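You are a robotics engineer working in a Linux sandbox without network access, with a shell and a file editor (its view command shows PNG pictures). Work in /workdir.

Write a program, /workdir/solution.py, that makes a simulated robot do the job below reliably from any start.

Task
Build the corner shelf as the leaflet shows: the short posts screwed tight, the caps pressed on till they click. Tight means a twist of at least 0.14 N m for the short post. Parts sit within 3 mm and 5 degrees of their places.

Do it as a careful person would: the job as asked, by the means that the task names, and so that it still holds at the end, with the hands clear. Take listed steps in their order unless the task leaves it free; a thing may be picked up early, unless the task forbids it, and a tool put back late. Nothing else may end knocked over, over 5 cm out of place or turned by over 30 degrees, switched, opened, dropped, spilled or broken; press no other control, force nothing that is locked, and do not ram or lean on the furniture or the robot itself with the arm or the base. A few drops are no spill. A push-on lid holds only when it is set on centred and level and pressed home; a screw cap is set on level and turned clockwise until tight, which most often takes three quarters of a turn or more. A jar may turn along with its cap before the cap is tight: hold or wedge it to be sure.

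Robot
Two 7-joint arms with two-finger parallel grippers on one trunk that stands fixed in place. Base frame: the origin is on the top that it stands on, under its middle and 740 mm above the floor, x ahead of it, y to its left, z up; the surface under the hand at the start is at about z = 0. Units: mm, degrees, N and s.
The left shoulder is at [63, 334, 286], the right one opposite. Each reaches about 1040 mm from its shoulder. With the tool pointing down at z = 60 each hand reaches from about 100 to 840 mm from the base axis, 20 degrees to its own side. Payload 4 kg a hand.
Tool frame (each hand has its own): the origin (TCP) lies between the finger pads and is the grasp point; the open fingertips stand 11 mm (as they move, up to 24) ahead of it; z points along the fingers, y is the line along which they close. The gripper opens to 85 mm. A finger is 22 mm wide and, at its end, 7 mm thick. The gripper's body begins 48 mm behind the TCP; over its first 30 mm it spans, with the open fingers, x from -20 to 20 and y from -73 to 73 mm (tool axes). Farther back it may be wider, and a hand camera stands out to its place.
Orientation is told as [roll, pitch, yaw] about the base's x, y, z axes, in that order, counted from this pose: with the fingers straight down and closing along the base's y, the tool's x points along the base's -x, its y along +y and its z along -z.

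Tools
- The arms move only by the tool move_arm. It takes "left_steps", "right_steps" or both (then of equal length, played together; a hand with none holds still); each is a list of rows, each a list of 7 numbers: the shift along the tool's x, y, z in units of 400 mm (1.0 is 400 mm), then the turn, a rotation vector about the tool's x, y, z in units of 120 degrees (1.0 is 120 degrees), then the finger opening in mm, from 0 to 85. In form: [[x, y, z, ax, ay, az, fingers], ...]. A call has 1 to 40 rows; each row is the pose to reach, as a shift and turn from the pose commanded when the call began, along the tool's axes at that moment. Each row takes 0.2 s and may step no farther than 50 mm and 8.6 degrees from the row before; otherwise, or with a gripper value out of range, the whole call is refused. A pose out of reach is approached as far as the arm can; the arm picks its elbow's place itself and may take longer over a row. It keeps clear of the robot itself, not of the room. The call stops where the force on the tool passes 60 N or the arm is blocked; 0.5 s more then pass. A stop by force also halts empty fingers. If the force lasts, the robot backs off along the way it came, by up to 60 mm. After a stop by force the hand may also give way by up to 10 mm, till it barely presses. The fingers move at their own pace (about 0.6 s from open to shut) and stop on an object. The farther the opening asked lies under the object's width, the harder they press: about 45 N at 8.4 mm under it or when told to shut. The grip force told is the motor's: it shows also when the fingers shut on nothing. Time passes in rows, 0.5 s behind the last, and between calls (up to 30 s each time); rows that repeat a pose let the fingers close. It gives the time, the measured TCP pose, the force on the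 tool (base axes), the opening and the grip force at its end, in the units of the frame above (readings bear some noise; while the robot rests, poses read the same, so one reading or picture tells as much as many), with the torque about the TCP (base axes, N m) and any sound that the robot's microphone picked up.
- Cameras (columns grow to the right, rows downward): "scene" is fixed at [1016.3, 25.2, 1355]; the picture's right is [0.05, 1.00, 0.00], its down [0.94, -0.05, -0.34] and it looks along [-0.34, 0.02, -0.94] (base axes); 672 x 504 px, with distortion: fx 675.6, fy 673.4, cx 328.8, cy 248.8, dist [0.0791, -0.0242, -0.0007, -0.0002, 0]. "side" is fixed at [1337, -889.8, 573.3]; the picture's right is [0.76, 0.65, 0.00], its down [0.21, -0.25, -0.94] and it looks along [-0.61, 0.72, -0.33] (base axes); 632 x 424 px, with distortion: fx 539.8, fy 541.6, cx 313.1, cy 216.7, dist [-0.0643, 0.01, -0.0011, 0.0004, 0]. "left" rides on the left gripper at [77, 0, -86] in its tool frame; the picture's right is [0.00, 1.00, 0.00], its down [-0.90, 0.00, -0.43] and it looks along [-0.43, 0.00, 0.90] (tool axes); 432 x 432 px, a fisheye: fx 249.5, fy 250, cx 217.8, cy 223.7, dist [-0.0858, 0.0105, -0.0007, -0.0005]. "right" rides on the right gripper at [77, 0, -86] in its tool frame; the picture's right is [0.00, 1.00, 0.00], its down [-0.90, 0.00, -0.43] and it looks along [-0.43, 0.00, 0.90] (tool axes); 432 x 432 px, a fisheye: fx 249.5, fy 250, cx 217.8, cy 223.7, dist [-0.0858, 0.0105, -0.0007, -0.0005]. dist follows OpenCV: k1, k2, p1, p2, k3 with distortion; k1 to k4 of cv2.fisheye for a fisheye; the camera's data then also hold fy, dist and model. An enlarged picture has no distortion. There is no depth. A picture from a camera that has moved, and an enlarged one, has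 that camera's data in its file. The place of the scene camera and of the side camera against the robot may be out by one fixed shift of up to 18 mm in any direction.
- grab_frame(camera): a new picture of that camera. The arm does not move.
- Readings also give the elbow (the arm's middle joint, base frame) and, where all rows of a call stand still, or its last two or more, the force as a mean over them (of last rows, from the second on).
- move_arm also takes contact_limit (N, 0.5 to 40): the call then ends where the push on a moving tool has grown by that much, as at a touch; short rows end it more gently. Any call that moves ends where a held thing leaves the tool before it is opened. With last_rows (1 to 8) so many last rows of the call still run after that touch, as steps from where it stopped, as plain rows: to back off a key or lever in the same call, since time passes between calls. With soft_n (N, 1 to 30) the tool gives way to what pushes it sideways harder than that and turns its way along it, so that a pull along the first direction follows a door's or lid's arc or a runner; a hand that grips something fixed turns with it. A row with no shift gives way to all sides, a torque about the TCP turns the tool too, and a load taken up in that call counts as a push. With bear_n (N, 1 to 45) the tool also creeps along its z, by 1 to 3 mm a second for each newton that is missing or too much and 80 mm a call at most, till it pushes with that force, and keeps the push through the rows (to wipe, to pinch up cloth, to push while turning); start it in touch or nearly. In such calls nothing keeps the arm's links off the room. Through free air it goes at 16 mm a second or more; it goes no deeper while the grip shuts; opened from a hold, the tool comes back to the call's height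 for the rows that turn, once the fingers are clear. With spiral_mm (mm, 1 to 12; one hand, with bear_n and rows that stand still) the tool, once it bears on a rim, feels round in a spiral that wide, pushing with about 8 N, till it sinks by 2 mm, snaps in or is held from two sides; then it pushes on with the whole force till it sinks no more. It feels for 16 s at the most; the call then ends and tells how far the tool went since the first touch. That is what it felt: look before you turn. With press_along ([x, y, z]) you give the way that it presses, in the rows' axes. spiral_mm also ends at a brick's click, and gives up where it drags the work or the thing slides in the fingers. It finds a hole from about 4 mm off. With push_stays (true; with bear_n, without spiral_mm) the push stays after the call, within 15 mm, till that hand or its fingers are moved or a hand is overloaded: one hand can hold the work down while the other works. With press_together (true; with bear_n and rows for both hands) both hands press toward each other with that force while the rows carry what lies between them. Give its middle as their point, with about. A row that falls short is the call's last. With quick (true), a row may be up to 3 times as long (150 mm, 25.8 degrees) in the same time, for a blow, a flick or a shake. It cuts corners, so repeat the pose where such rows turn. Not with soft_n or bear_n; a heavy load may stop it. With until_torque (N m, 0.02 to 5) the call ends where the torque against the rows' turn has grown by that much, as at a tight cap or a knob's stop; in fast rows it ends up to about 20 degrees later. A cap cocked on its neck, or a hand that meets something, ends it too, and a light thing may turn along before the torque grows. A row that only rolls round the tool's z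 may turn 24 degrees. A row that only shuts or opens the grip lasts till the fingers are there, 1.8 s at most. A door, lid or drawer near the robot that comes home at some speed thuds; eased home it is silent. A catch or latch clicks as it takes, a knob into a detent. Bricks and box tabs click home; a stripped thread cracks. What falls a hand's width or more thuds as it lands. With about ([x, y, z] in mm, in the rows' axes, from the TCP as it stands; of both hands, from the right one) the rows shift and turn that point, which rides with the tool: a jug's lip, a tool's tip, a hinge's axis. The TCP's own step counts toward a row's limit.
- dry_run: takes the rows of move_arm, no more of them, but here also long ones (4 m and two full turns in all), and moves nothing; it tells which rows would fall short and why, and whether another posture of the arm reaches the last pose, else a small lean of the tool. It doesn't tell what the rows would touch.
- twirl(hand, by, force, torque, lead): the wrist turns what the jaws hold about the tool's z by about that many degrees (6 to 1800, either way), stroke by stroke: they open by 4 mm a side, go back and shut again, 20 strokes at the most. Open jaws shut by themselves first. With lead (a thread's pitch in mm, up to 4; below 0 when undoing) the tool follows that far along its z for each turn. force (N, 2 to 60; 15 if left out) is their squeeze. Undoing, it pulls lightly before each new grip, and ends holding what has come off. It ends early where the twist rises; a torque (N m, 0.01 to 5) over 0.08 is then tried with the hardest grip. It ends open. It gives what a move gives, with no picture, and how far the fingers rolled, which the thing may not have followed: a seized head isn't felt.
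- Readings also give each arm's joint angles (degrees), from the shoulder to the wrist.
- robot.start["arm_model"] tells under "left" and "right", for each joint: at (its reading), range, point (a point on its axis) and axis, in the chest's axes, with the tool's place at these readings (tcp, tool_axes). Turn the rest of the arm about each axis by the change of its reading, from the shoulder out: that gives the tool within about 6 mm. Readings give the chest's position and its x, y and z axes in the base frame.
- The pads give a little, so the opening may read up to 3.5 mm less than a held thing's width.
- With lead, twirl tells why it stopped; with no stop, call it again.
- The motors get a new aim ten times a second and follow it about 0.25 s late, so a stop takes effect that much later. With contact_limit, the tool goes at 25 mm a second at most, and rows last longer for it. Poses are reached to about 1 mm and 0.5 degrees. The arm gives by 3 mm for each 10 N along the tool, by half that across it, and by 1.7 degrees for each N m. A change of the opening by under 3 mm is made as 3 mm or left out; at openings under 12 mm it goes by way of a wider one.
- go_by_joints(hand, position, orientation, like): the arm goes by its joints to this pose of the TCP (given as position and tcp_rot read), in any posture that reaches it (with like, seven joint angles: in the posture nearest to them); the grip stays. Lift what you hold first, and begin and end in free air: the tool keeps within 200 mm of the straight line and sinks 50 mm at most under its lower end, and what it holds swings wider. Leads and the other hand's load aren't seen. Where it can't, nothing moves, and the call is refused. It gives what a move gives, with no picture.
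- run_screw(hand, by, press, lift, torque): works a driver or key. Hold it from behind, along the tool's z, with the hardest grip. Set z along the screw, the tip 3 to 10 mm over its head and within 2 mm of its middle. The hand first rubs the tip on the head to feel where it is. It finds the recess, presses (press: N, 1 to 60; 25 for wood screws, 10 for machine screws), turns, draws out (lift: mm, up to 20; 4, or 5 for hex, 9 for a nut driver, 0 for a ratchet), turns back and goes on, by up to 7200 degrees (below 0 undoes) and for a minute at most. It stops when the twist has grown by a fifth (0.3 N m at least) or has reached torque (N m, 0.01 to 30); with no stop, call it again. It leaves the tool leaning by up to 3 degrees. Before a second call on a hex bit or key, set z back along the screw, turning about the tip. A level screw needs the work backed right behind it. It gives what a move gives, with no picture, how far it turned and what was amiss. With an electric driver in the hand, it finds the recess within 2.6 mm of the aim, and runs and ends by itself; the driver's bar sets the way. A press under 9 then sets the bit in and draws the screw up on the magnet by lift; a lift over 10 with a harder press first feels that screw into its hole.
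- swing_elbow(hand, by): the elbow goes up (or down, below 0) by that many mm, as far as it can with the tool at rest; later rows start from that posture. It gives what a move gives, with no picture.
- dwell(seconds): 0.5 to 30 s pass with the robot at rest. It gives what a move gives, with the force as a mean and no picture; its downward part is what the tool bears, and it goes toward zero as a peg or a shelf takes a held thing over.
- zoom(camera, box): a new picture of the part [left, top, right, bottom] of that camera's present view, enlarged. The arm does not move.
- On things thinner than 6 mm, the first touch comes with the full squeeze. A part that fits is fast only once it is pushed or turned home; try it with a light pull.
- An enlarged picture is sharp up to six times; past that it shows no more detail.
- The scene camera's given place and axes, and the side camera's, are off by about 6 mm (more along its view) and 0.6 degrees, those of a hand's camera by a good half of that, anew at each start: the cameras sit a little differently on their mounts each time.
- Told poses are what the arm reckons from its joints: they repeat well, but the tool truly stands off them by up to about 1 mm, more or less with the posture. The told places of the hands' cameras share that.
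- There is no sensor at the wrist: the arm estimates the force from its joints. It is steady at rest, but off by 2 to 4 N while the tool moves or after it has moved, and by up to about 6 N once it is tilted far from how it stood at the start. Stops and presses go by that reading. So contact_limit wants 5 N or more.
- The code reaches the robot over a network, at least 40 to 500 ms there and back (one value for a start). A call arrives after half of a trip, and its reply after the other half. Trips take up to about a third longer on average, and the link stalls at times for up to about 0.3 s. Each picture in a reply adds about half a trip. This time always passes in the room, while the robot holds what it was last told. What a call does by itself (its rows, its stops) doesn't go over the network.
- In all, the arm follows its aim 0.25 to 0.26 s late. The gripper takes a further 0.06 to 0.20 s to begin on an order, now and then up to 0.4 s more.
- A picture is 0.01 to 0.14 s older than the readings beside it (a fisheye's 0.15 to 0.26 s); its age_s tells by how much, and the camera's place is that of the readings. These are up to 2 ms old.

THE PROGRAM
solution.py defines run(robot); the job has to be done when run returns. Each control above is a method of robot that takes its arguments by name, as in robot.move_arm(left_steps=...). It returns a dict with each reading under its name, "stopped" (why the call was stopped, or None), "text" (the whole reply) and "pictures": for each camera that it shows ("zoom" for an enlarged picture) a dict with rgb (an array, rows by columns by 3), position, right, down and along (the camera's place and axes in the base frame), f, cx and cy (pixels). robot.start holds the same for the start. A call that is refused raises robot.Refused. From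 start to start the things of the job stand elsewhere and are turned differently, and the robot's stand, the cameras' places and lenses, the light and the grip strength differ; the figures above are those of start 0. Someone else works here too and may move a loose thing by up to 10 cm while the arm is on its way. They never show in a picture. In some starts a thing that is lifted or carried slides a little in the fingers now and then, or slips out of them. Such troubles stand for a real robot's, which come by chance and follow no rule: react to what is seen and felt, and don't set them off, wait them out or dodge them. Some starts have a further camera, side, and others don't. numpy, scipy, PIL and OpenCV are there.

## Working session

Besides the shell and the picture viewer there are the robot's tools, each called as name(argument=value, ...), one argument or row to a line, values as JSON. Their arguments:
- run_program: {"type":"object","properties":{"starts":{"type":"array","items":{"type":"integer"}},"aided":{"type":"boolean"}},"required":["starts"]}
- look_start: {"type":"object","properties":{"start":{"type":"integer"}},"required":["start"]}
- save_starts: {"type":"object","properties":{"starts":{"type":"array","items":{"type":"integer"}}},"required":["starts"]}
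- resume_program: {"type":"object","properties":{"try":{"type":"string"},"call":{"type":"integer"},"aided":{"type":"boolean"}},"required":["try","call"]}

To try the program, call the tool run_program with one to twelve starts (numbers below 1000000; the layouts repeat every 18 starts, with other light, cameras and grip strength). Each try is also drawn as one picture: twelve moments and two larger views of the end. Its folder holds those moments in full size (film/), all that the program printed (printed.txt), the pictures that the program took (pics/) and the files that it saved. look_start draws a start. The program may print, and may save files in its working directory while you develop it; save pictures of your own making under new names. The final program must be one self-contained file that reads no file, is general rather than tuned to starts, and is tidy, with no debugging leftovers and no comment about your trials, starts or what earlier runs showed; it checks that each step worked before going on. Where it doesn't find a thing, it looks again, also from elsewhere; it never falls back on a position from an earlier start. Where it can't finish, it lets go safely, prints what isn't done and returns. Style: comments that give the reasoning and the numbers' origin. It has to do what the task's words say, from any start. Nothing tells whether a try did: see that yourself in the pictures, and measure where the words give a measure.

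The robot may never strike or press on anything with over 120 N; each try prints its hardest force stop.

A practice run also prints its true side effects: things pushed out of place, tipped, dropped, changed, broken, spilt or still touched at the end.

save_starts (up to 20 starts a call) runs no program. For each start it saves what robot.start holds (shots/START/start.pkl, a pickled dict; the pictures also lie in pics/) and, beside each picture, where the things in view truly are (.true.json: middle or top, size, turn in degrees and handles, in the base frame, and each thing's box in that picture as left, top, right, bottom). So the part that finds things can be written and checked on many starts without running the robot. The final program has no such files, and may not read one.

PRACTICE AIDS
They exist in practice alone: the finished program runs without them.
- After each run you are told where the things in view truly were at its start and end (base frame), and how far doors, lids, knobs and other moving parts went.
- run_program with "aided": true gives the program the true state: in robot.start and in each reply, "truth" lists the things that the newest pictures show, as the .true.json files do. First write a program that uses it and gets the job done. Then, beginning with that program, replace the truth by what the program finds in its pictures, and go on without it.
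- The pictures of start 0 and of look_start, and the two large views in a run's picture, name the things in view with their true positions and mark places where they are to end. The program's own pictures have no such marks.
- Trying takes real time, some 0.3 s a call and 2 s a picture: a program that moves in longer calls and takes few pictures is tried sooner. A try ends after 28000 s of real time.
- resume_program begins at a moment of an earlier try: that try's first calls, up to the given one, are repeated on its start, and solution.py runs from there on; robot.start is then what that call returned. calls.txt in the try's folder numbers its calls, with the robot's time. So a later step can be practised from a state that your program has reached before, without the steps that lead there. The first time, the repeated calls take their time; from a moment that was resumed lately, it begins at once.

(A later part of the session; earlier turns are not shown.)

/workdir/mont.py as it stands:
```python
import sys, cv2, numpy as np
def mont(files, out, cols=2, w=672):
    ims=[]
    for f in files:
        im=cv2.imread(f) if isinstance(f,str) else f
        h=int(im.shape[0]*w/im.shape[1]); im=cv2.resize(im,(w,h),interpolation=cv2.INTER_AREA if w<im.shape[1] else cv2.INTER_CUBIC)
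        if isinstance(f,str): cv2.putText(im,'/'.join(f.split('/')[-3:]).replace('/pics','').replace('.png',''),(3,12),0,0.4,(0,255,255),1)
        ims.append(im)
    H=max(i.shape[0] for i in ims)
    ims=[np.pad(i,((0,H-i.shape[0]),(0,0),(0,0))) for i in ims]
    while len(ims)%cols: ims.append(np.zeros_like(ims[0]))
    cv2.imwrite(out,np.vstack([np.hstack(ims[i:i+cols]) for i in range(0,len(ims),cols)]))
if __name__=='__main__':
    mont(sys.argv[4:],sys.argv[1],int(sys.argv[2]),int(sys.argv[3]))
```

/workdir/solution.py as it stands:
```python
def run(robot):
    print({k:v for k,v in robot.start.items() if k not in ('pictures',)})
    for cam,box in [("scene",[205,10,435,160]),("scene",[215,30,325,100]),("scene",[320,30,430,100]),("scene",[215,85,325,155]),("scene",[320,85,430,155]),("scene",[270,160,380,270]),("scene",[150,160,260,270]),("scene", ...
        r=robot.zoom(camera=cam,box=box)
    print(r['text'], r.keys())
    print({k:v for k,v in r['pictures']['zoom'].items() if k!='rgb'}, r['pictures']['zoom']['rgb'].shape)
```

View /tmp/a.png

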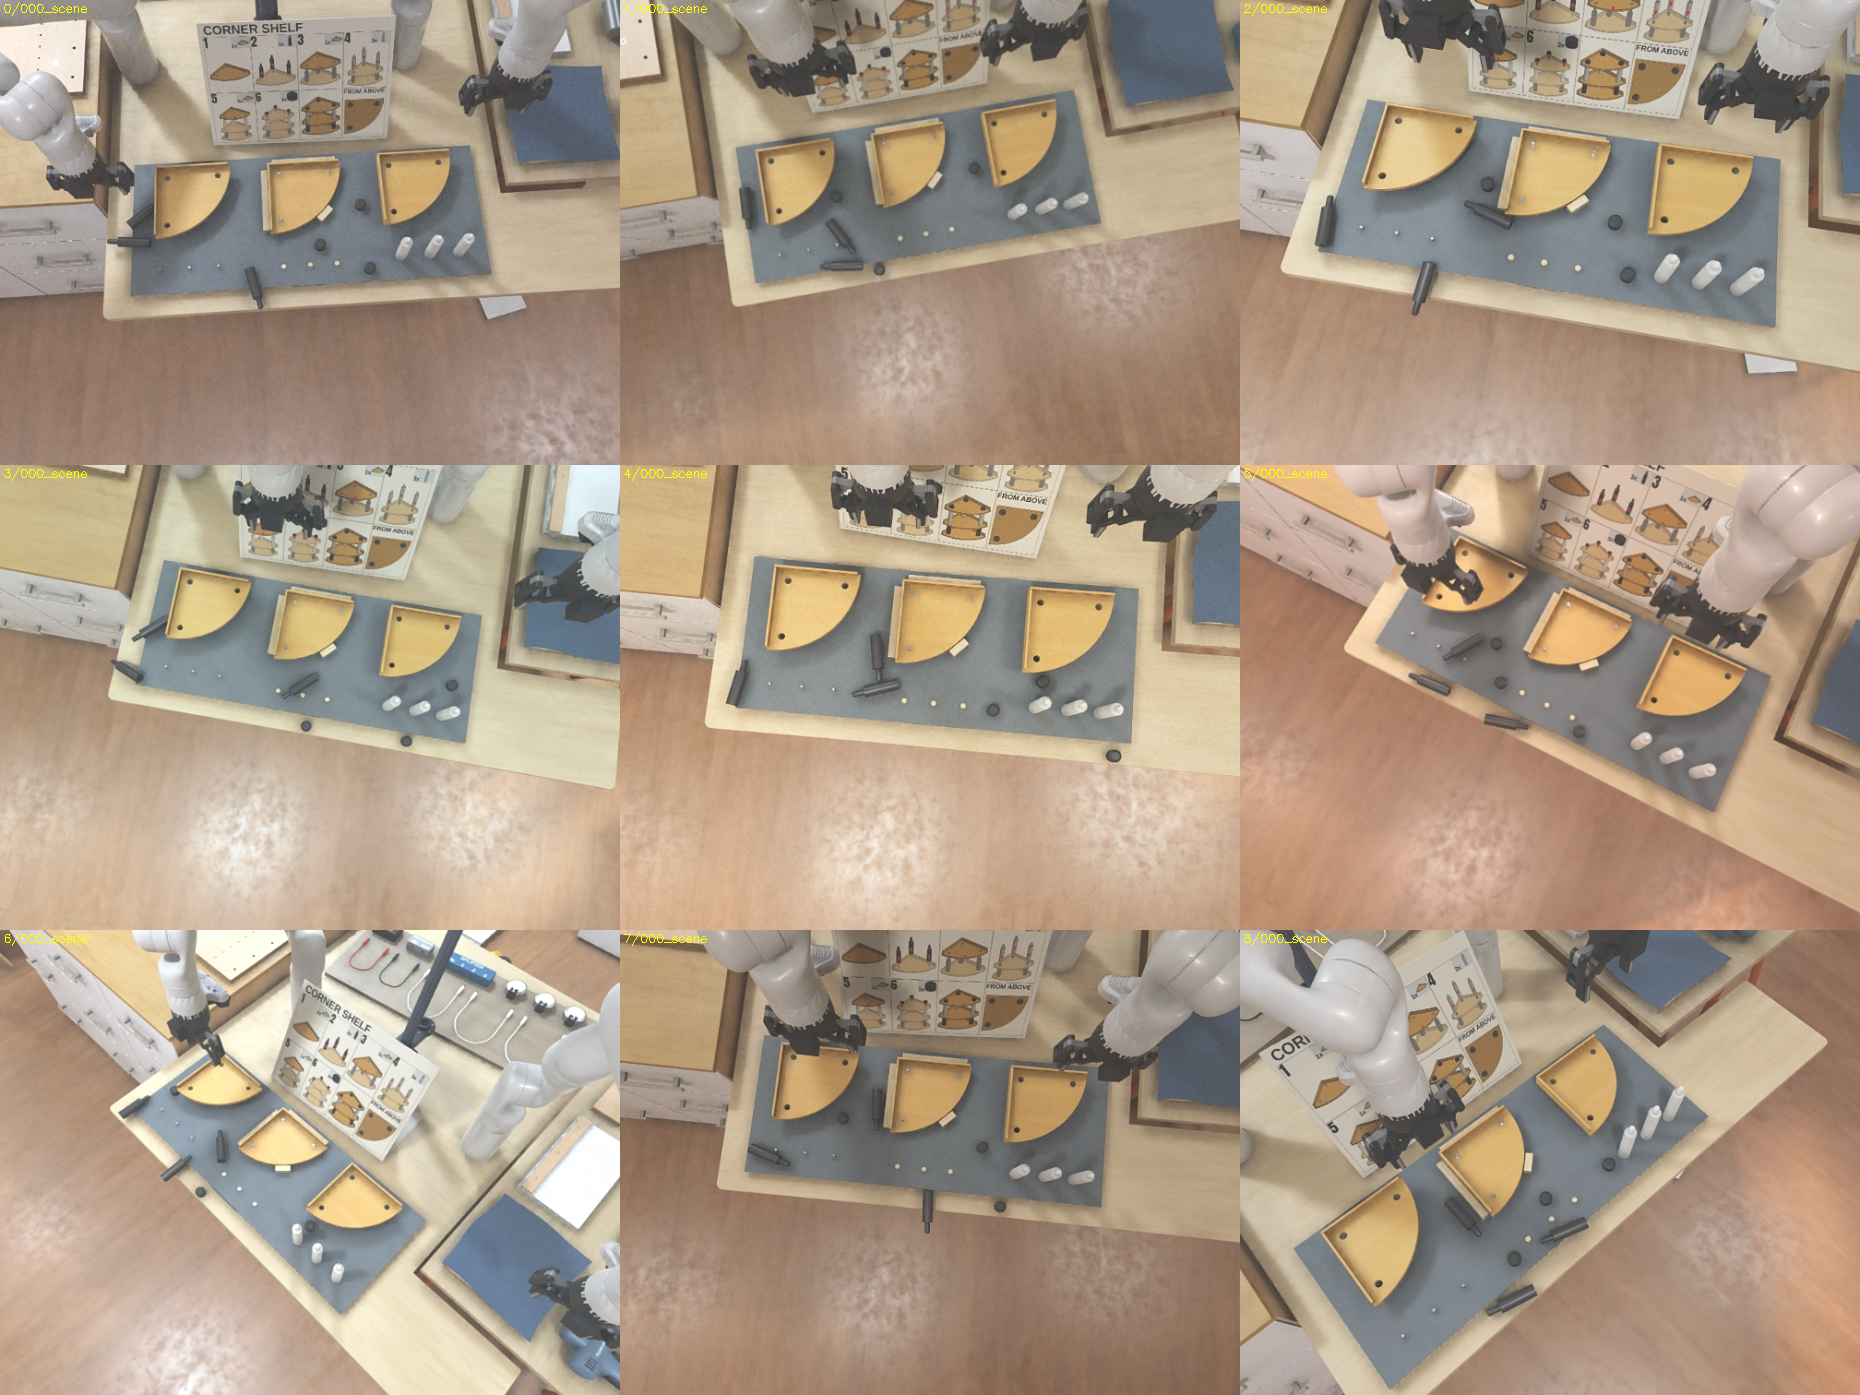

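View /tmp/b.png

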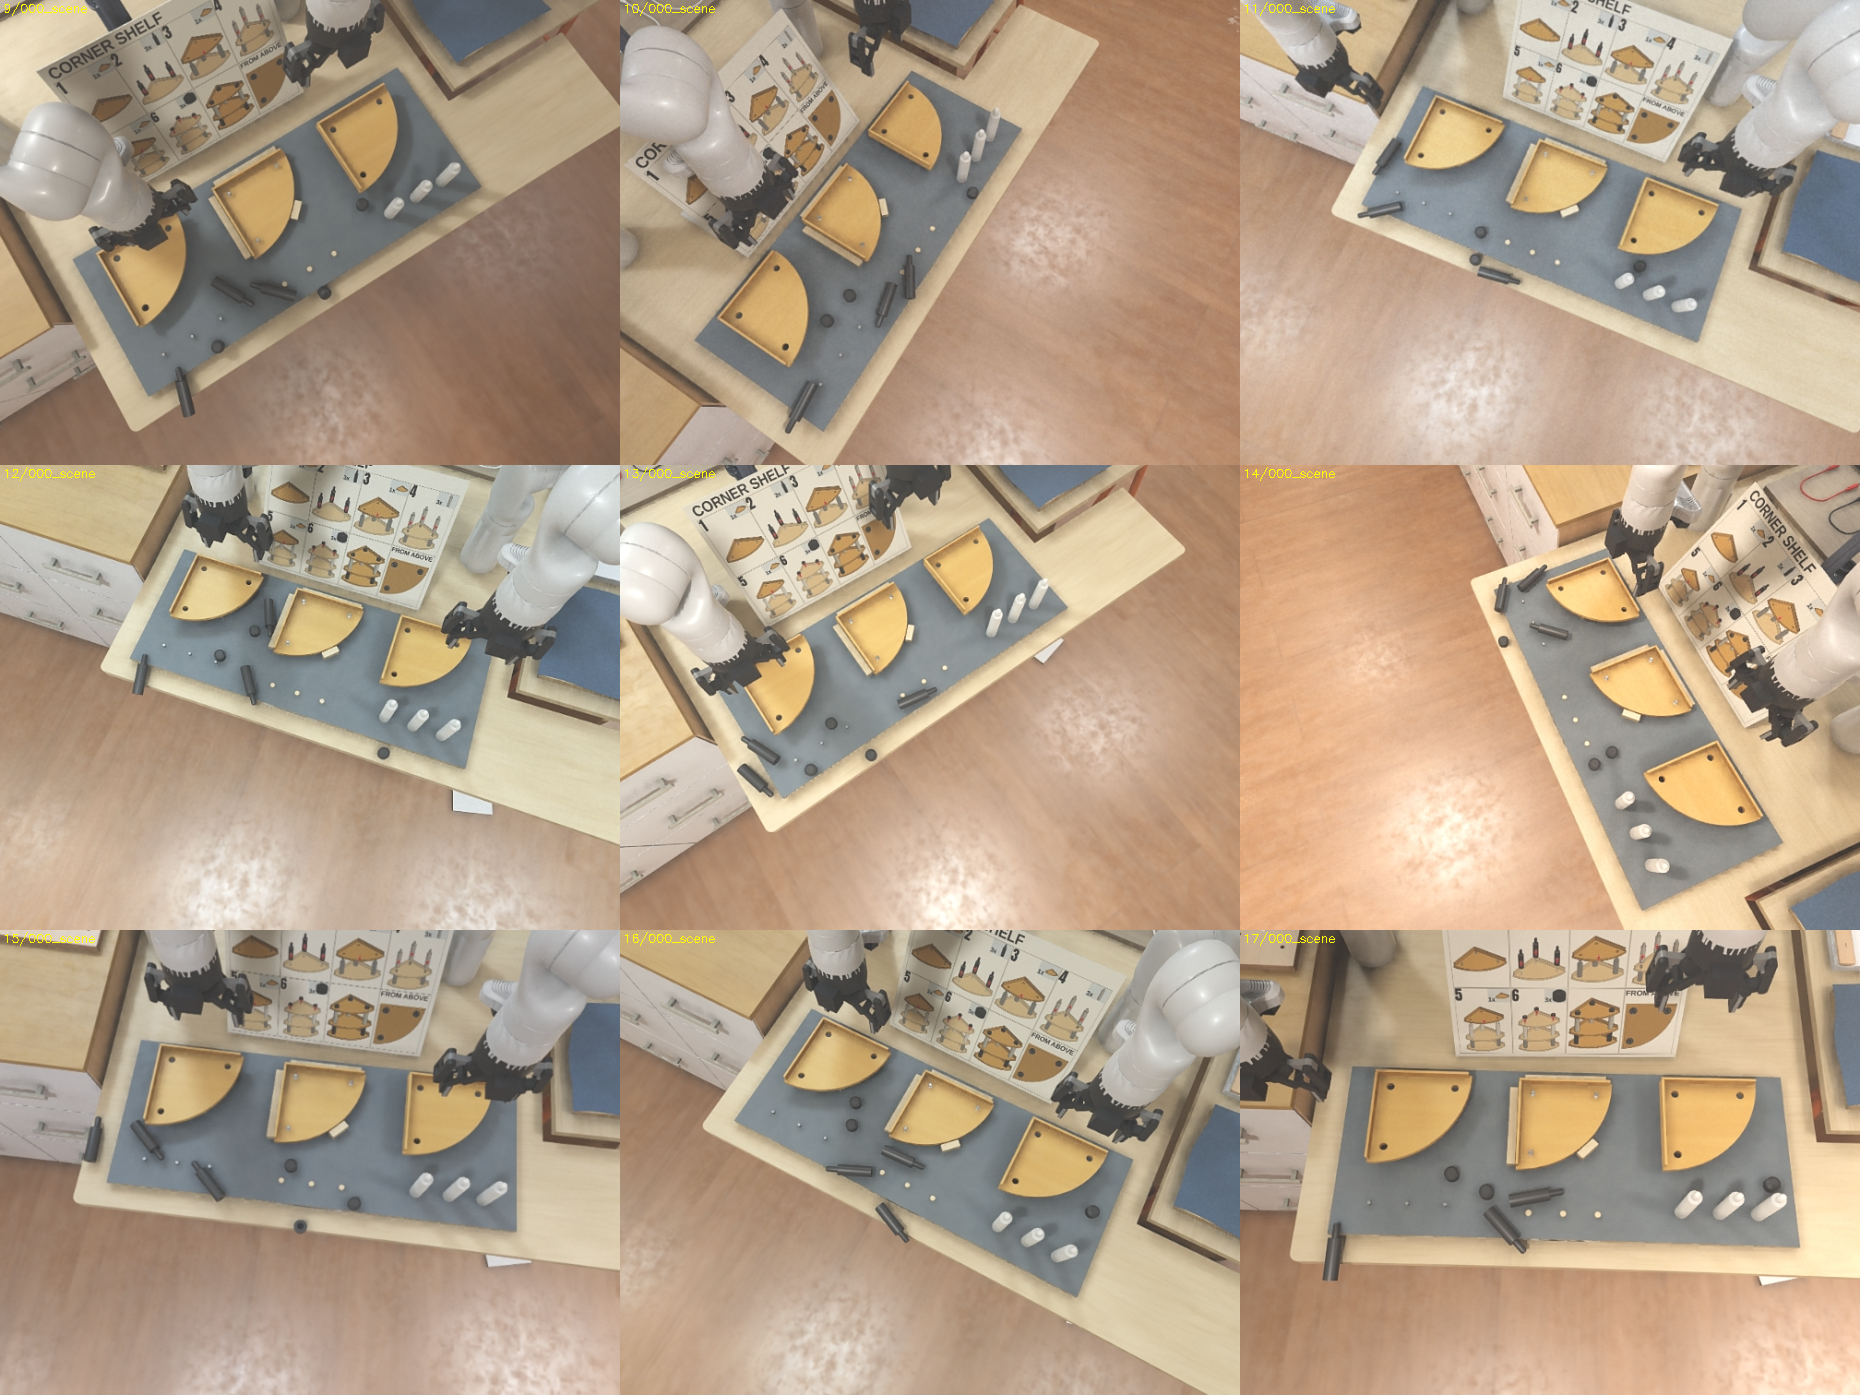

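```bash
cd /workdir; python3 - <<'E'
import json,pickle
for s in (1,5,15):
  for t in json.load(open(f'shots/{s}/pics/000_scene.true.json'))['things']:
    if 'corner' in t['name']: print(s,t)
st=pickle.load(open('shots/1/start.pkl','rb'))
print(st.keys()); print(st['text'])
print({k:v for k,v in st['pictures']['left'].items() if k!='rgb'})
E
mkdir -p dev; cat > dev/x0.py <<'E'
import numpy as np, time, os, pickle
from scipy.spatial.transform import Rotation as Rot
R0=np.diag([-1.,1,-1])
def rot(rpy): return Rot.from_euler('xyz',rpy,degrees=True).as_matrix()@R0
class A:
    def __init__(s,robot): s.r=robot; s.st=dict(robot.start); s.g={'left':85,'right':85}
    def pose(s,h): return np.array(s.st[h+'_position'],float),rot(s.st[h+'_tcp_rot'])
    def go(s,h,p,R,g=None,**kw):
        if g is not None: s.g[h]=g
        p0,R_=s.pose(h); d=R_.T@(np.array(p)-p0); rv=Rot.from_matrix(R_.T@R).as_rotvec(degrees=True)
        n=max(1,int(np.ceil(max(np.linalg.norm(d)/40,np.linalg.norm(rv)/8))))
        rows=[[*(d*k/n/400),*(rv*k/n/120),s.g[h]] for k in range(1,n+1)]
        r=s.r.move_arm(**{h+'_steps':[[float(x) for x in q] for q in rows]},**kw); s.st.update(r); return r
def run(robot):
    print(os.getcwd(), [m for m in dir(robot) if not m.startswith('_')])
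    a=A(robot)
    t=time.time()
    r=a.go('left',[480,60,200],rot([0,0,0]))
    print(time.time()-t, r.keys(), r['text'], list(r.get('pictures',{})))
    t=time.time(); r=robot.grab_frame(camera='left'); print(time.time()-t, r.keys(), r['text']);print({k:v for k,v in r['pictures']['left'].items() if k!='rgb'})
    for box in ([108,108,324,324],[0,0,432,432],[180,180,252,252],[100,250,332,432],[0,0,150,150]):
        t=time.time(); r=robot.zoom(camera='left',box=box); print(time.time()-t,r['text']);print({k:v for k,v in r['pictures']['zoom'].items() if k!='rgb'}, r['pictures']['zoom']['rgb'].shape)
    r=a.go('left',[480,60,200],rot([0,0,0]),g=24); print(r['text'])
    robot.grab_frame(camera='left')
    r=a.go('left',[480,60,200],rot([10,20,30]),g=0); print(r['text'])
    r=robot.grab_frame(camera='left');print({k:v for k,v in r['pictures']['left'].items() if k!='rgb'})
    r=robot.dry_run(left_steps=[[0,0,-2,0,0,0,0]]); print(r)
    r=robot.zoom(camera='side',box=[240,100,440,240])
E
cp dev/x0.py solution.py
```

```text
1 {'name': 'corner shelf leaflet', 'centre': [183.0, 60.0, 133.0], 'size': [420.0, 193.0, 265.0], 'yaw': 90.0, 'tilt': 0, 'foot_top_z': [0.0, 265.0], 'box': [196, -10, 402, 122]}
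1 {'name': 'corner shelf kit board', 'centre': [495.0, 65.0, 20.0], 'size': [800.0, 320.0, 40.0], 'yaw': 90.0, 'tilt': 0, 'foot_top_z': [0.0, 40.0], 'box': [125, 96, 523, 307]}
5 {'name': 'corner shelf kit board', 'centre': [445.0, 15.0, 20.0], 'size': [800.0, 320.0, 40.0], 'yaw': 90.0, 'tilt': 0, 'foot_top_z': [0.0, 40.0], 'box': [144, 66, 578, 377]}
5 {'name': 'corner shelf leaflet', 'centre': [160.0, 15.0, 133.0], 'size': [420.0, 193.0, 265.0], 'yaw': 90.0, 'tilt': 0, 'foot_top_z': [0.0, 265.0], 'box': [309, -11, 542, 176]}
15 {'name': 'corner shelf kit board', 'centre': [495.0, 65.0, 20.0], 'size': [800.0, 320.0, 40.0], 'yaw': 90.0, 'tilt': 0, 'foot_top_z': [0.0, 40.0], 'box': [115, 118, 561, 328]}
15 {'name': 'corner shelf leaflet', 'centre': [195.0, 55.0, 133.0], 'size': [420.0, 193.0, 265.0], 'yaw': 89.0, 'tilt': 0, 'foot_top_z': [0.0, 265.0], 'box': [243, -9, 494, 138]}
dict_keys(['stopped', 'text', 'time_s', 'left_position', 'left_tcp_rot', 'left_contact_force', 'left_ft_torque', 'left_grip_width', 'left_grasp_force', 'left_joint angles', 'left_elbow', 'right_position', 'right_tcp_rot', 'right_contact_force', 'right_ft_torque', 'right_grip_width', 'right_grasp_force', 'right_joint angles', 'right_elbow', 'chest position', 'chest axes', 'pictures', 'arm_model'])
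time_s: 0.0
left_position: [378.9, 261.2, 356.3]
left_tcp_rot: [0.0, 0.0, 0.1]
left_contact_force: [0.0, 0.0, 0.0]
left_ft_torque: [0.0, 0.0, 0.0]
left_grip_width: 85.3
left_grasp_force: 0.1
left_joint angles: [123.1, -32.9, 72.1, 97.0, 31.2, 93.6, 128.0]
left_elbow: [190.1, 512.2, 643.2]
right_position: [367.9, -76.8, 350.0]
right_tcp_rot: [0.0, 0.0, 0.0]
right_contact_force: [0.0, 0.0, 0.0]
right_ft_torque: [0.0, 0.0, 0.0]
right_grip_width: 85.3
right_grasp_force: 0.0
right_joint angles: [26.4, 12.8, -16.5, 84.6, 3.6, 83.1, 137.0]
right_elbow: [144.0, -294.0, 697.0]
chest position: [0.1, -0.1, 285.9]
chest axes: [[1.0, -0.0004, 0.0], [0.0004, 1.0, 0.0], [0.0, 0.0, 1.0]]
{'position': array([302.8, 261.2, 442.6]), 'right': array([ 3.e-04,  1.e+00, -2.e-04]), 'down': array([ 9.018e-01, -3.000e-04,  4.322e-01]), 'along': array([ 4.322e-01, -3.000e-04, -9.018e-01]), 'f': 249.5, 'cx': 217.8, 'cy': 223.7, 'fy': 250.0, 'dist': array([-0.0858,  0.0105, -0.0007, -0.0005]), 'model': 'fisheye', 'age_s': 0.196}
```

run_program(
  starts=[0],
)

```text
start 0: the program ran to its end; ended at 7 s after 13 calls; force stops 0; side effects: none; picture: runs/003_start0/film.png
truly, at the start (base frame, mm): holed tier middle [450.0, -190.0, 53.0], turned 90.0 degrees; holed tier middle [450.0, 320.0, 53.0], turned 90.0 degrees; long post middle [600.0, 270.0, 72.0], turned 90.0 degrees; long post middle [600.0, 335.0, 72.0], turned 90.0 degrees; long post middle [600.0, 400.0, 72.0], turned 90.0 degrees; short post middle [465.0, -302.0, 27.0], turned 127.0 degrees; post cap middle [628.0, 197.0, 24.0], turned -46.0 degrees; short post middle [533.0, -339.0, 27.0], turned -96.0 degrees; post cap middle [566.0, 90.0, 24.0], turned 53.0 degrees; short post middle [659.0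, -60.0, 27.0], turned 14.0 degrees; post cap middle [474.0, 190.0, 24.0], turned 154.0 degrees; seat cover middle [288.0, 669.0, 58.0], its own corners [[418.0, 786.0, 59.0], [170.0, 791.0, 59.0], [163.0, 559.0, 59.0], [411.0, 554.0, 59.0]], 100% lying open; stool seat board middle [290.0, 670.0, 49.0], turned 180.0 degrees; studded bottom tier middle [450.0, 65.0, 32.0], turned 90.0 degrees
truly, at the end (base frame, mm): holed tier middle [450.0, -190.0, 53.0], turned 90.0 degrees; holed tier middle [450.0, 320.0, 53.0], turned 90.0 degrees; long post middle [600.0, 270.0, 72.0], turned 90.0 degrees; long post middle [600.0, 335.0, 72.0], turned 90.0 degrees; long post middle [600.0, 400.0, 72.0], turned 90.0 degrees; short post middle [465.0, -302.0, 27.0], turned 127.0 degrees; post cap middle [628.0, 197.0, 24.0], turned -46.0 degrees; short post middle [533.0, -339.0, 27.0], turned -96.0 degrees; post cap middle [566.0, 90.0, 24.0], turned 53.0 degrees; short post middle [659.0, -60.0, 27.0], turned 14.0 degrees; post cap middle [474.0, 190.0, 24.0], turned 154.0 degrees; studded bottom tier middle [450.0, 65.0, 32.0], turned 90.0 degrees; corner shelf kit board middle [495.0, 65.0, 20.0], turned 90.0 degrees; corner shelf leaflet middle [198.0, 64.0, 133.0], turned 89.0 degrees; trolley kit board middle [280.0, 90.0, -180.0], turned 90.0 degrees
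32e-01, -1.000e-04,  4.292e-01]), 'along': array([ 0.4292, -0.    , -0.9032]), 'f': 233.2, 'cx': 499.9, 'cy': 499.9, 'age_s': 0.183} (432, 432, 3)
time_s: 4.8
left_position: [480.5, 60.0, 200.2]
left_tcp_rot: [-0.5, 0.0, 0.1]
left_contact_force: [-0.1, 0.4, 1.1]
left_ft_torque: [-0.13, 0.16, -0.11]
left_grip_width: 24.4
left_grasp_force: 0.1
left_joint angles: [71.2, 48.2, 75.3, 86.8, -47.3, 81.3, -173.6]
left_elbow: [171.9, 32.8, 562.0]
right_position: [498.8, -335.1, 244.3]
right_tcp_rot: [0.0, 0.0, 0.0]
right_contact_force: [-0.1, -0.1, 0.2]
right_ft_torque: [0.0, 0.0, 0.0]
right_grip_width: 85.2
right_grasp_force: 0.0
right_joint angles: [132.0, -54.3, 84.4, 94.1, 53.9, 92.1, 131.4]
right_elbow: [294.0, -573.9, 537.0]
left joints allow a turn about the tool's z of: [360.0, -10.0]
chest position: [0.2, 0.0, 285.8]
chest axes: [[1.0, 0.0, 0.0], [0.0, 1.0, 0.0], [0.0, 0.0, 1.0]]
time_s: 6.4
left_position: [480.3, 61.2, 199.6]
left_tcp_rot: [3.0, 9.8, 13.2]
left_contact_force: [-0.7, 0.8, 0.1]
left_ft_torque: [-0.11, 0.1, -0.11]
left_grip_width: 0.0
left_grasp_force: 36.2
left_joint angles: [64.4, 71.3, 104.1, 75.9, -70.5, 117.2, -175.1]
left_elbow: [245.1, -25.1, 415.0]
left hand out of reach, approached as far as the arm can: row 3 (row 3: joint 6, 7 at its end (1 is at the shoulder); short by 1.0 mm and 5.0 degrees)
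right_position: [498.7, -335.2, 244.3]
right_tcp_rot: [0.0, 0.0, 0.0]
right_contact_force: [0.1, -0.1, 0.2]
right_ft_torque: [0.0, 0.02, 0.0]
right_grip_width: 85.2
right_grasp_force: 0.1
right_joint angles: [132.0, -54.2, 84.4, 94.1, 53.9, 92.1, 131.4]
right_elbow: [294.0, -573.9, 537.0]
left joints allow a turn about the tool's z of: [360.0, 0.0]
chest position: [0.2, 0.0, 285.8]
chest axes: [[1.0, 0.0, 0.0], [0.0, 1.0, 0.0], [0.0, 0.0, 1.0]]
{'position': array([422.7,  42.4, 297.9]), 'right': array([-0.2185,  0.9745,  0.0519]), 'down': array([0.943 , 0.1972, 0.268 ]), 'along': array([ 0.2509,  0.1075, -0.962 ]), 'f': 249.5, 'cx': 217.8, 'cy': 223.7, 'fy': 250.0, 'dist': array([-0.0858,  0.0105, -0.0007, -0.0005]), 'model': 'fisheye', 'age_s': 0.213}
{'stopped': None, 'text': 'left hand would fall short: row 1 (row 1: joint 6, 7 at its end (1 is at the shoulder); short by 791.0 mm and 0.0 degrees; no clear posture reaches the last pose from here)', 'left hand would fall short': 'row 1 (row 1: joint 6, 7 at its end (1 is at the shoulder); short by 791.0 mm and 0.0 degrees; no clear posture reaches the last pose from here)', 'pictures': {}}
```

```bash
cd /workdir; head -c 3500 runs/003_start0/printed.txt | cut -c1-600; P=runs/003_start0/pics; ls $P; python3 mont.py /tmp/a.png 3 600 $(ls $P/*.png | grep -v 000_)
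```

```text
/workdir/runs/003_start0 ['Refused', 'start']
1.8228557109832764 dict_keys(['stopped', 'text', 'time_s', 'left_position', 'left_tcp_rot', 'left_contact_force', 'left_ft_torque', 'left_grip_width', 'left_grasp_force', 'left_joint angles', 'left_elbow', 'right_position', 'right_tcp_rot', 'right_contact_force', 'right_ft_torque', 'right_grip_width', 'right_grasp_force', 'right_joint angles', 'right_elbow', "left joints allow a turn about the tool's z of", 'chest position', 'chest axes', 'pictures']) time_s: 2.6
left_position: [479.4, 60.0, 199.8]
left_tcp_rot: [0.3, 0.1, 0.0]
left_contact_force: [-0.7, 1.6, -0.2]
left_ft_torque: [-0.29, 0.08, -0.14]
left_grip_width: 85.2
left_grasp_force: 0.1
left_joint angles: [71.5, 48.6, 75.6, 86.4, -46.9, 81.7, -173.9]
left_elbow: [170.9, 29.8, 560.0]
right_position: [498.7, -335.1, 244.3]
right_tcp_rot: [0.0, 0.0, 0.0]
right_contact_force: [-0.2, -0.1, 0.3]
right_ft_torque: [0.0, -0.02, 0.0]
right_grip_width: 85.2
right_grasp_force: 0.1
right_joint angles: [132.0, -54.2, 84.4, 94.1, 53.9, 92.1, 131.4]
right_elbow: [294.0, -573.9, 537.0]
left joints allow a turn about the tool's z of: [360.0, -10.0]
chest position: [0.2, 0.0, 285.8]
chest axes: [[1.0, 0.0, 0.0], [0.0, 1.0, 0.0], [0.0, 0.0, 1.0]] []
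0.6529455184936523 dict_keys(['stopped', 'text', 'taken', 'pictures']) taken
{'position': array([403.5,  58.9, 286.3]), 'right': array([-1.0e-04,  1.0e+00,  2.6e-03]), 'down': array([ 0.9032, -0.001 ,  0.4291]), 'along': array([ 0.4291,  0.0024, -0.9032]), 'f': 249.5, 'cx': 217.8, 'cy': 223.7, 'fy': 250.0, 'dist': array([-0.0858,  0.0105, -0.0007, -0.0005]), 'model': 'fisheye', 'age_s': 0.198}
0.5053362846374512 1.64 times; it has an f, cx and cy of its own
{'position': array([403.6,  58.9, 286.3]), 'right': array([2.0e-04, 1.0e+00, 1.2e-03]), 'down': array([ 9.031e-01, -7.000e-04,  4.293e-01]), 'along': array([ 0.4293,  0.001 , -0.9031]), 'f': 410.2, 'cx': 220.1, 'cy': 234.2, 'age_s': 0.214} (432, 432, 3)
0.4776885509490967 0.40 times; it has an f, cx and cy of its own
{'position': array([403.5,  58.8, 286.6]), 'right': array([4.e-04, 1.e+00, 6.e-04]), 'down': array([ 9.032e-01, -6.000e-04,  4.292e-01]), 'along': array([ 4.292e-01,  4.000e-04, -9.032e-01]), 'f': 100.7, 'cx': 215.8, 'cy': 215.8, 'age_s': 0.187} (432, 432, 3)
0.45383405685424805 5.86 times; it has an f, cx and cy of its own
{'position': array([403.5,  58.9, 286.7]), 'right': array([2.e-04, 1.e+00, 3.e-04]), 'down': array([ 9.032e-01, -3.000e-04,  4.292e-01]), 'along': array([ 4.292e-01,  1.000e-04, -9.032e-01]), 'f': 1462.3, 'cx': 226.8, 'cy': 262.4, 'age_s': 0.184} (432, 432, 3)
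0.5176846981048584 1.04 times; it has an f, cx and cy of its own
{'position': array([403.5,  59. , 286.7]), 'right': array([1.e-04, 1.e+00, 1.e-04]), 'down': array([ 9.032e-01, -2.000e-04,  4.292e-01]), 'along': array([ 0.4292, -0.    , -0.9032]), 'f': 260.4, 'cx': 220.6, 'cy': 7.2, 'age_s': 0.2} (432, 432, 3)
0.44143080711364746 0.93 times; it has an f, cx and cy of its own
{'position': array([403.5,  59. , 286.7]), 'right': array([ 1.e-04,  1.e+00, -0.e+00]), 'down': array([ 9.032e-01, -1.000e-04,  4.292e-01]), 'along': array([ 0.4292, -0.    , -0.9032]), 'f': 233.2, 'cx': 499.9, 'cy': 499.9, 'age_s': 0.183} (432, 432, 3)
time_s: 4.8
left_position: [480.5, 60.0, 200.2]
left_tcp_rot: [-0.5, 0.0, 0.1]
left_contact_force: [-0.1, 0.4, 1.1]
left_ft_torque: [-0.13, 0.16, -0.11]
left_grip_width: 24.4
left_grasp_force: 0.1
left_joint angles: [71.2, 48.2, 75.3, 86.8, -47.3,
000_left.json
000_left.png
000_right.json
000_right.png
000_scene.json
000_scene.png
000_side.json
000_side.png
002_left.json
002_left.png
003_zoom.json
003_zoom.png
004_zoom.json
004_zoom.png
005_zoom.json
005_zoom.png
006_zoom.json
006_zoom.png
007_zoom.json
007_zoom.png
009_left.json
009_left.png
012_left.json
012_left.png
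014_zoom.json
014_zoom.png
```

View /tmp/a.png

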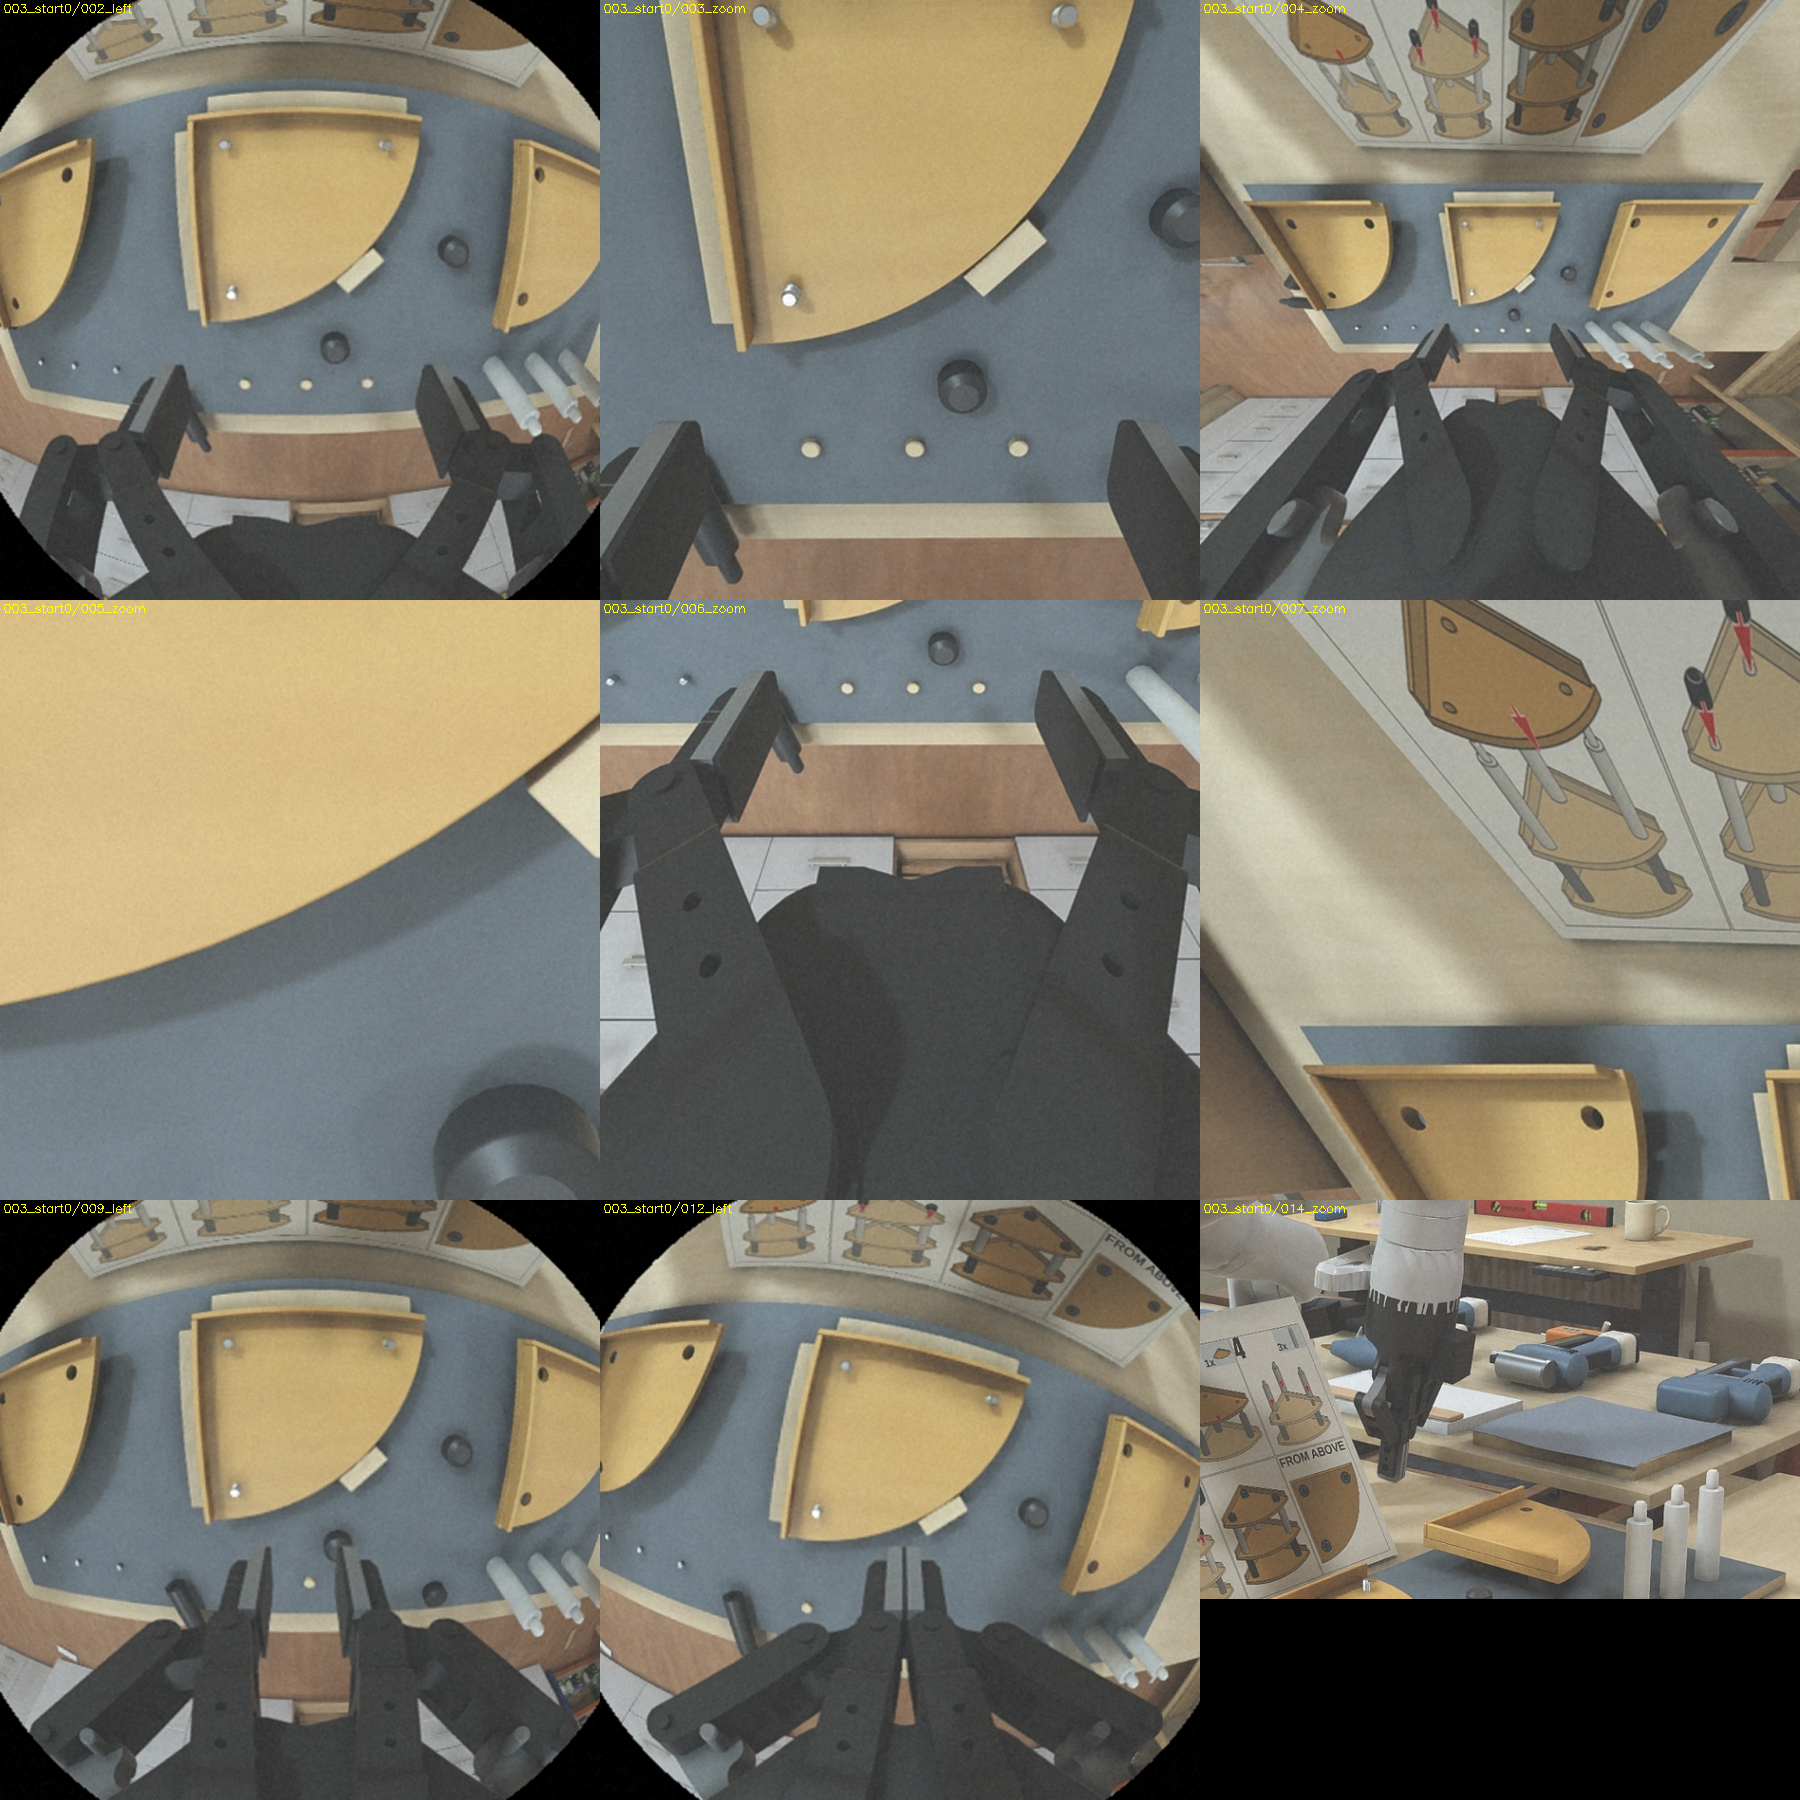

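```bash
cd /workdir; cat > dev/kin_test.py <<'E'
import pickle,numpy as np
from scipy.spatial.transform import Rotation as Rot
np.set_printoptions(precision=1,suppress=True,linewidth=160)
for s in (0,1,5,6):
  st=pickle.load(open(f'shots/{s}/start.pkl','rb'))
  for h in ('left','right'):
    m=st['arm_model'][h]; P=np.array(m['point']); A=np.array(m['axis']); A/=np.linalg.norm(A,axis=1)[:,None]
    R=np.eye(3); t=np.zeros(3); pts=[];ax=[]
    for i in range(7):
        pts.append(R@P[i]+t); ax.append(R@A[i])
        Ri=Rot.from_rotvec(A[i]*np.radians(-m['at'][i])).as_matrix()
        t=t+R@(P[i]-Ri@P[i]); R=R@Ri
    print(s,h,st['chest position'],st[h+'_joint angles'])
    if s<2: print(np.array(pts).T, np.array(ax).T, R@np.array(m['tcp'])+t, R@np.array(m['tool_axes']).T,sep='\n')
for s in range(18):
  st=pickle.load(open(f'shots/{s}/start.pkl','rb')); print(s,st['left_joint angles'],st['right_joint angles'], st['left_tcp_rot'], st['right_tcp_rot'])
E
python3 dev/kin_test.py; python3 mont.py /tmp/a.png 3 600 shots/{1,5,6,10,13,15}/pics/000_side.png
```

```text
0 left [0.2, 0.0, 285.8] [36.0, 14.1, 62.8, 87.6, -12.5, 86.0, -153.0]
[[  60.    60.1   60.    60.    60.    60.1   60.1]
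 [ 330.   335.4  341.8  335.4  329.   328.8  328.6]
 [-128.3    0.   210.4  420.8  629.1  735.1  902.6]]
[[ 0.  0.  0. -0.  0.  0.  0.]
 [ 0.  1. -0.  1.  0.  1.  0.]
 [-1.  0.  1.  0.  1.  0.  1.]]
[  60.2  328.6 1044.6]
[[-1. -0.  0.]
 [ 0. -1.  0.]
 [ 0.  0.  1.]]
0 right [0.2, 0.0, 285.8] [132.0, -54.3, 84.4, 94.1, 53.9, 92.1, 131.4]
[[  60.    60.    60.    60.    60.    60.    60. ]
 [-330.  -335.4 -341.8 -335.4 -329.  -328.8 -328.6]
 [-128.3   -0.   210.4  420.8  629.3  735.1  902.5]]
[[ 0.  0.  0.  0. -0.  0. -0.]
 [ 0.  1. -0.  1. -0.  1. -0.]
 [ 1.  0. -1. -0. -1. -0. -1.]]
[  60.  -328.5 1044.6]
[[-1.  0.  0.]
 [-0. -1.  0.]
 [ 0.  0.  1.]]
1 left [0.1, -0.1, 285.9] [123.1, -32.9, 72.1, 97.0, 31.2, 93.6, 128.0]
[[  60.    60.    60.    60.    60.    60.    60. ]
 [ 330.   335.4  341.8  335.4  328.9  328.9  328.7]
 [-128.3    0.   210.4  420.7  629.1  735.1  902.5]]
[[ 0. -0.  0. -0.  0. -0. -0.]
 [ 0.  1.  0.  1.  0.  1.  0.]
 [-1.  0.  1. -0.  1. -0.  1.]]
[  60.   328.7 1044.6]
[[-1. -0. -0.]
 [ 0. -1.  0.]
 [-0.  0.  1.]]
1 right [0.1, -0.1, 285.9] [26.4, 12.8, -16.5, 84.6, 3.6, 83.1, 137.0]
[[  60.    60.    60.1   60.    60.1   60.1   60.2]
 [-330.  -335.4 -341.8 -335.4 -329.  -328.9 -328.7]
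 [-128.3    0.   210.4  420.8  629.2  735.2  902.7]]
[[ 0.  0.  0.  0. -0.  0. -0.]
 [ 0.  1.  0.  1.  0.  1.  0.]
 [ 1.  0. -1.  0. -1.  0. -1.]]
[  60.3 -328.8 1044.7]
[[-1. -0.  0.]
 [ 0. -1. -0.]
 [ 0. -0.  1.]]
5 left [0.0, 0.1, 285.9] [-4.6, 13.4, -34.2, 85.4, 7.6, 83.5, 150.3]
5 right [0.0, 0.1, 285.9] [-19.8, 33.0, -57.7, 85.5, 28.2, 77.1, 140.0]
6 left [0.1, -0.1, 285.7] [-31.4, 23.7, 13.8, 81.3, -5.8, 75.8, -134.4]
6 right [0.1, -0.1, 285.7] [-32.8, 34.3, -70.7, 90.1, 32.8, 79.1, 138.8]
0 [36.0, 14.1, 62.8, 87.6, -12.5, 86.0, -153.0] [132.0, -54.3, 84.4, 94.1, 53.9, 92.1, 131.4] [0.0, 0.0, 0.0] [0.0, 0.0, 0.0]
1 [123.1, -32.9, 72.1, 97.0, 31.2, 93.6, 128.0] [26.4, 12.8, -16.5, 84.6, 3.6, 83.1, 137.0] [0.0, 0.0, 0.1] [0.0, 0.0, 0.0]
2 [-50.3, 34.4, -84.5, 95.7, 34.5, 82.1, 141.7] [21.7, 21.9, -16.4, 72.0, 6.0, 86.9, 142.7] [-0.1, 0.0, -0.1] [0.0, 0.0, 0.0]
3 [-1.0, 11.4, 21.0, 85.0, -4.1, 84.3, -157.9] [44.3, 17.7, 0.1, 76.2, -0.1, 86.0, 135.8] [0.0, 0.0, -0.1] [0.1, 0.0, 0.0]
4 [120.4, -33.8, 70.3, 99.8, 31.6, 92.5, 127.6] [28.1, 13.0, -14.0, 89.2, 3.2, 78.2, 137.6] [0.0, 0.0, 0.1] [0.0, 0.1, 0.0]
5 [-4.6, 13.4, -34.2, 85.4, 7.6, 83.5, 150.3] [-19.8, 33.0, -57.7, 85.5, 28.2, 77.1, 140.0] [0.0, 0.0, -0.1] [0.0, 0.0, 0.0]
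6 [-31.4, 23.7, 13.8, 81.3, -5.8, 75.8, -134.4] [-32.8, 34.3, -70.7, 90.1, 32.8, 79.1, 138.8] [-0.1, 0.0, -0.1] [0.0, 0.0, -0.1]
7 [-54.4, 35.5, -86.5, 99.9, 36.1, 79.9, 141.4] [6.4, 21.7, -32.8, 83.6, 11.8, 78.1, 140.3] [0.0, 0.0, 0.0] [0.0, 0.0, 0.0]
8 [-52.1, 30.8, -85.9, 89.1, 30.7, 88.7, 146.0] [27.1, 25.5, -11.3, 79.4, 5.0, 75.6, 141.3] [0.0, 0.0, 0.0] [0.0, 0.0, -0.1]
9 [-20.2, 8.2, -42.1, 89.4, 5.5, 84.5, 157.9] [7.3, 23.0, -32.6, 85.3, 12.5, 75.4, 139.0] [0.0, 0.0, 0.0] [0.0, 0.0, 0.0]
10 [-6.9, 10.3, -29.9, 96.4, 5.3, 74.6, 156.1] [-1.5, 19.8, -38.7, 86.9, 12.5, 77.6, 141.8] [0.0, -0.1, -0.2] [0.1, 0.0, -0.1]
11 [128.8, -44.0, 74.8, 89.0, 43.1, 101.2, 130.8] [39.2, 29.6, 61.7, 94.0, -27.2, 72.9, -152.5] [0.0, 0.0, 0.0] [0.1, 0.0, -0.1]
12 [-38.2, 32.1, -71.1, 80.0, 30.2, 88.6, 149.4] [-2.3, 20.2, -41.3, 83.6, 13.4, 81.1, 140.7] [0.0, -0.1, 0.1] [0.0, -0.1, 0.0]
13 [-4.0, 16.5, -38.3, 83.7, 10.2, 83.3, 145.7] [-21.2, 33.8, -59.5, 86.4, 29.5, 76.7, 139.1] [0.0, 0.0, -0.1] [0.0, 0.0, 0.0]
14 [-16.2, 10.3, -38.3, 99.7, 6.6, 72.4, 156.3] [11.9, 24.7, -29.6, 82.9, 12.3, 75.6, 137.6] [0.0, 0.0, 0.0] [0.0, 0.0, -0.1]
15 [-35.9, 40.4, -77.8, 80.4, 39.4, 89.5, 141.4] [2.9, 22.0, -37.8, 82.3, 13.5, 80.3, 139.0] [0.0, 0.0, 0.0] [0.0, 0.1, 0.0]
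16 [-48.1, 37.8, -88.2, 93.8, 37.9, 85.8, 137.3] [2.3, 22.8, -36.6, 89.4, 14.0, 72.5, 138.9] [0.0, -0.1, 0.0] [0.0, 0.1, -0.1]
17 [-22.0, 10.4, -46.7, 91.1, 7.7, 81.8, 154.7] [-40.1, 35.4, -65.0, 91.0, 33.0, 74.9, 150.3] [0.1, 0.0, 0.0] [0.0, 0.0, -0.1]
```

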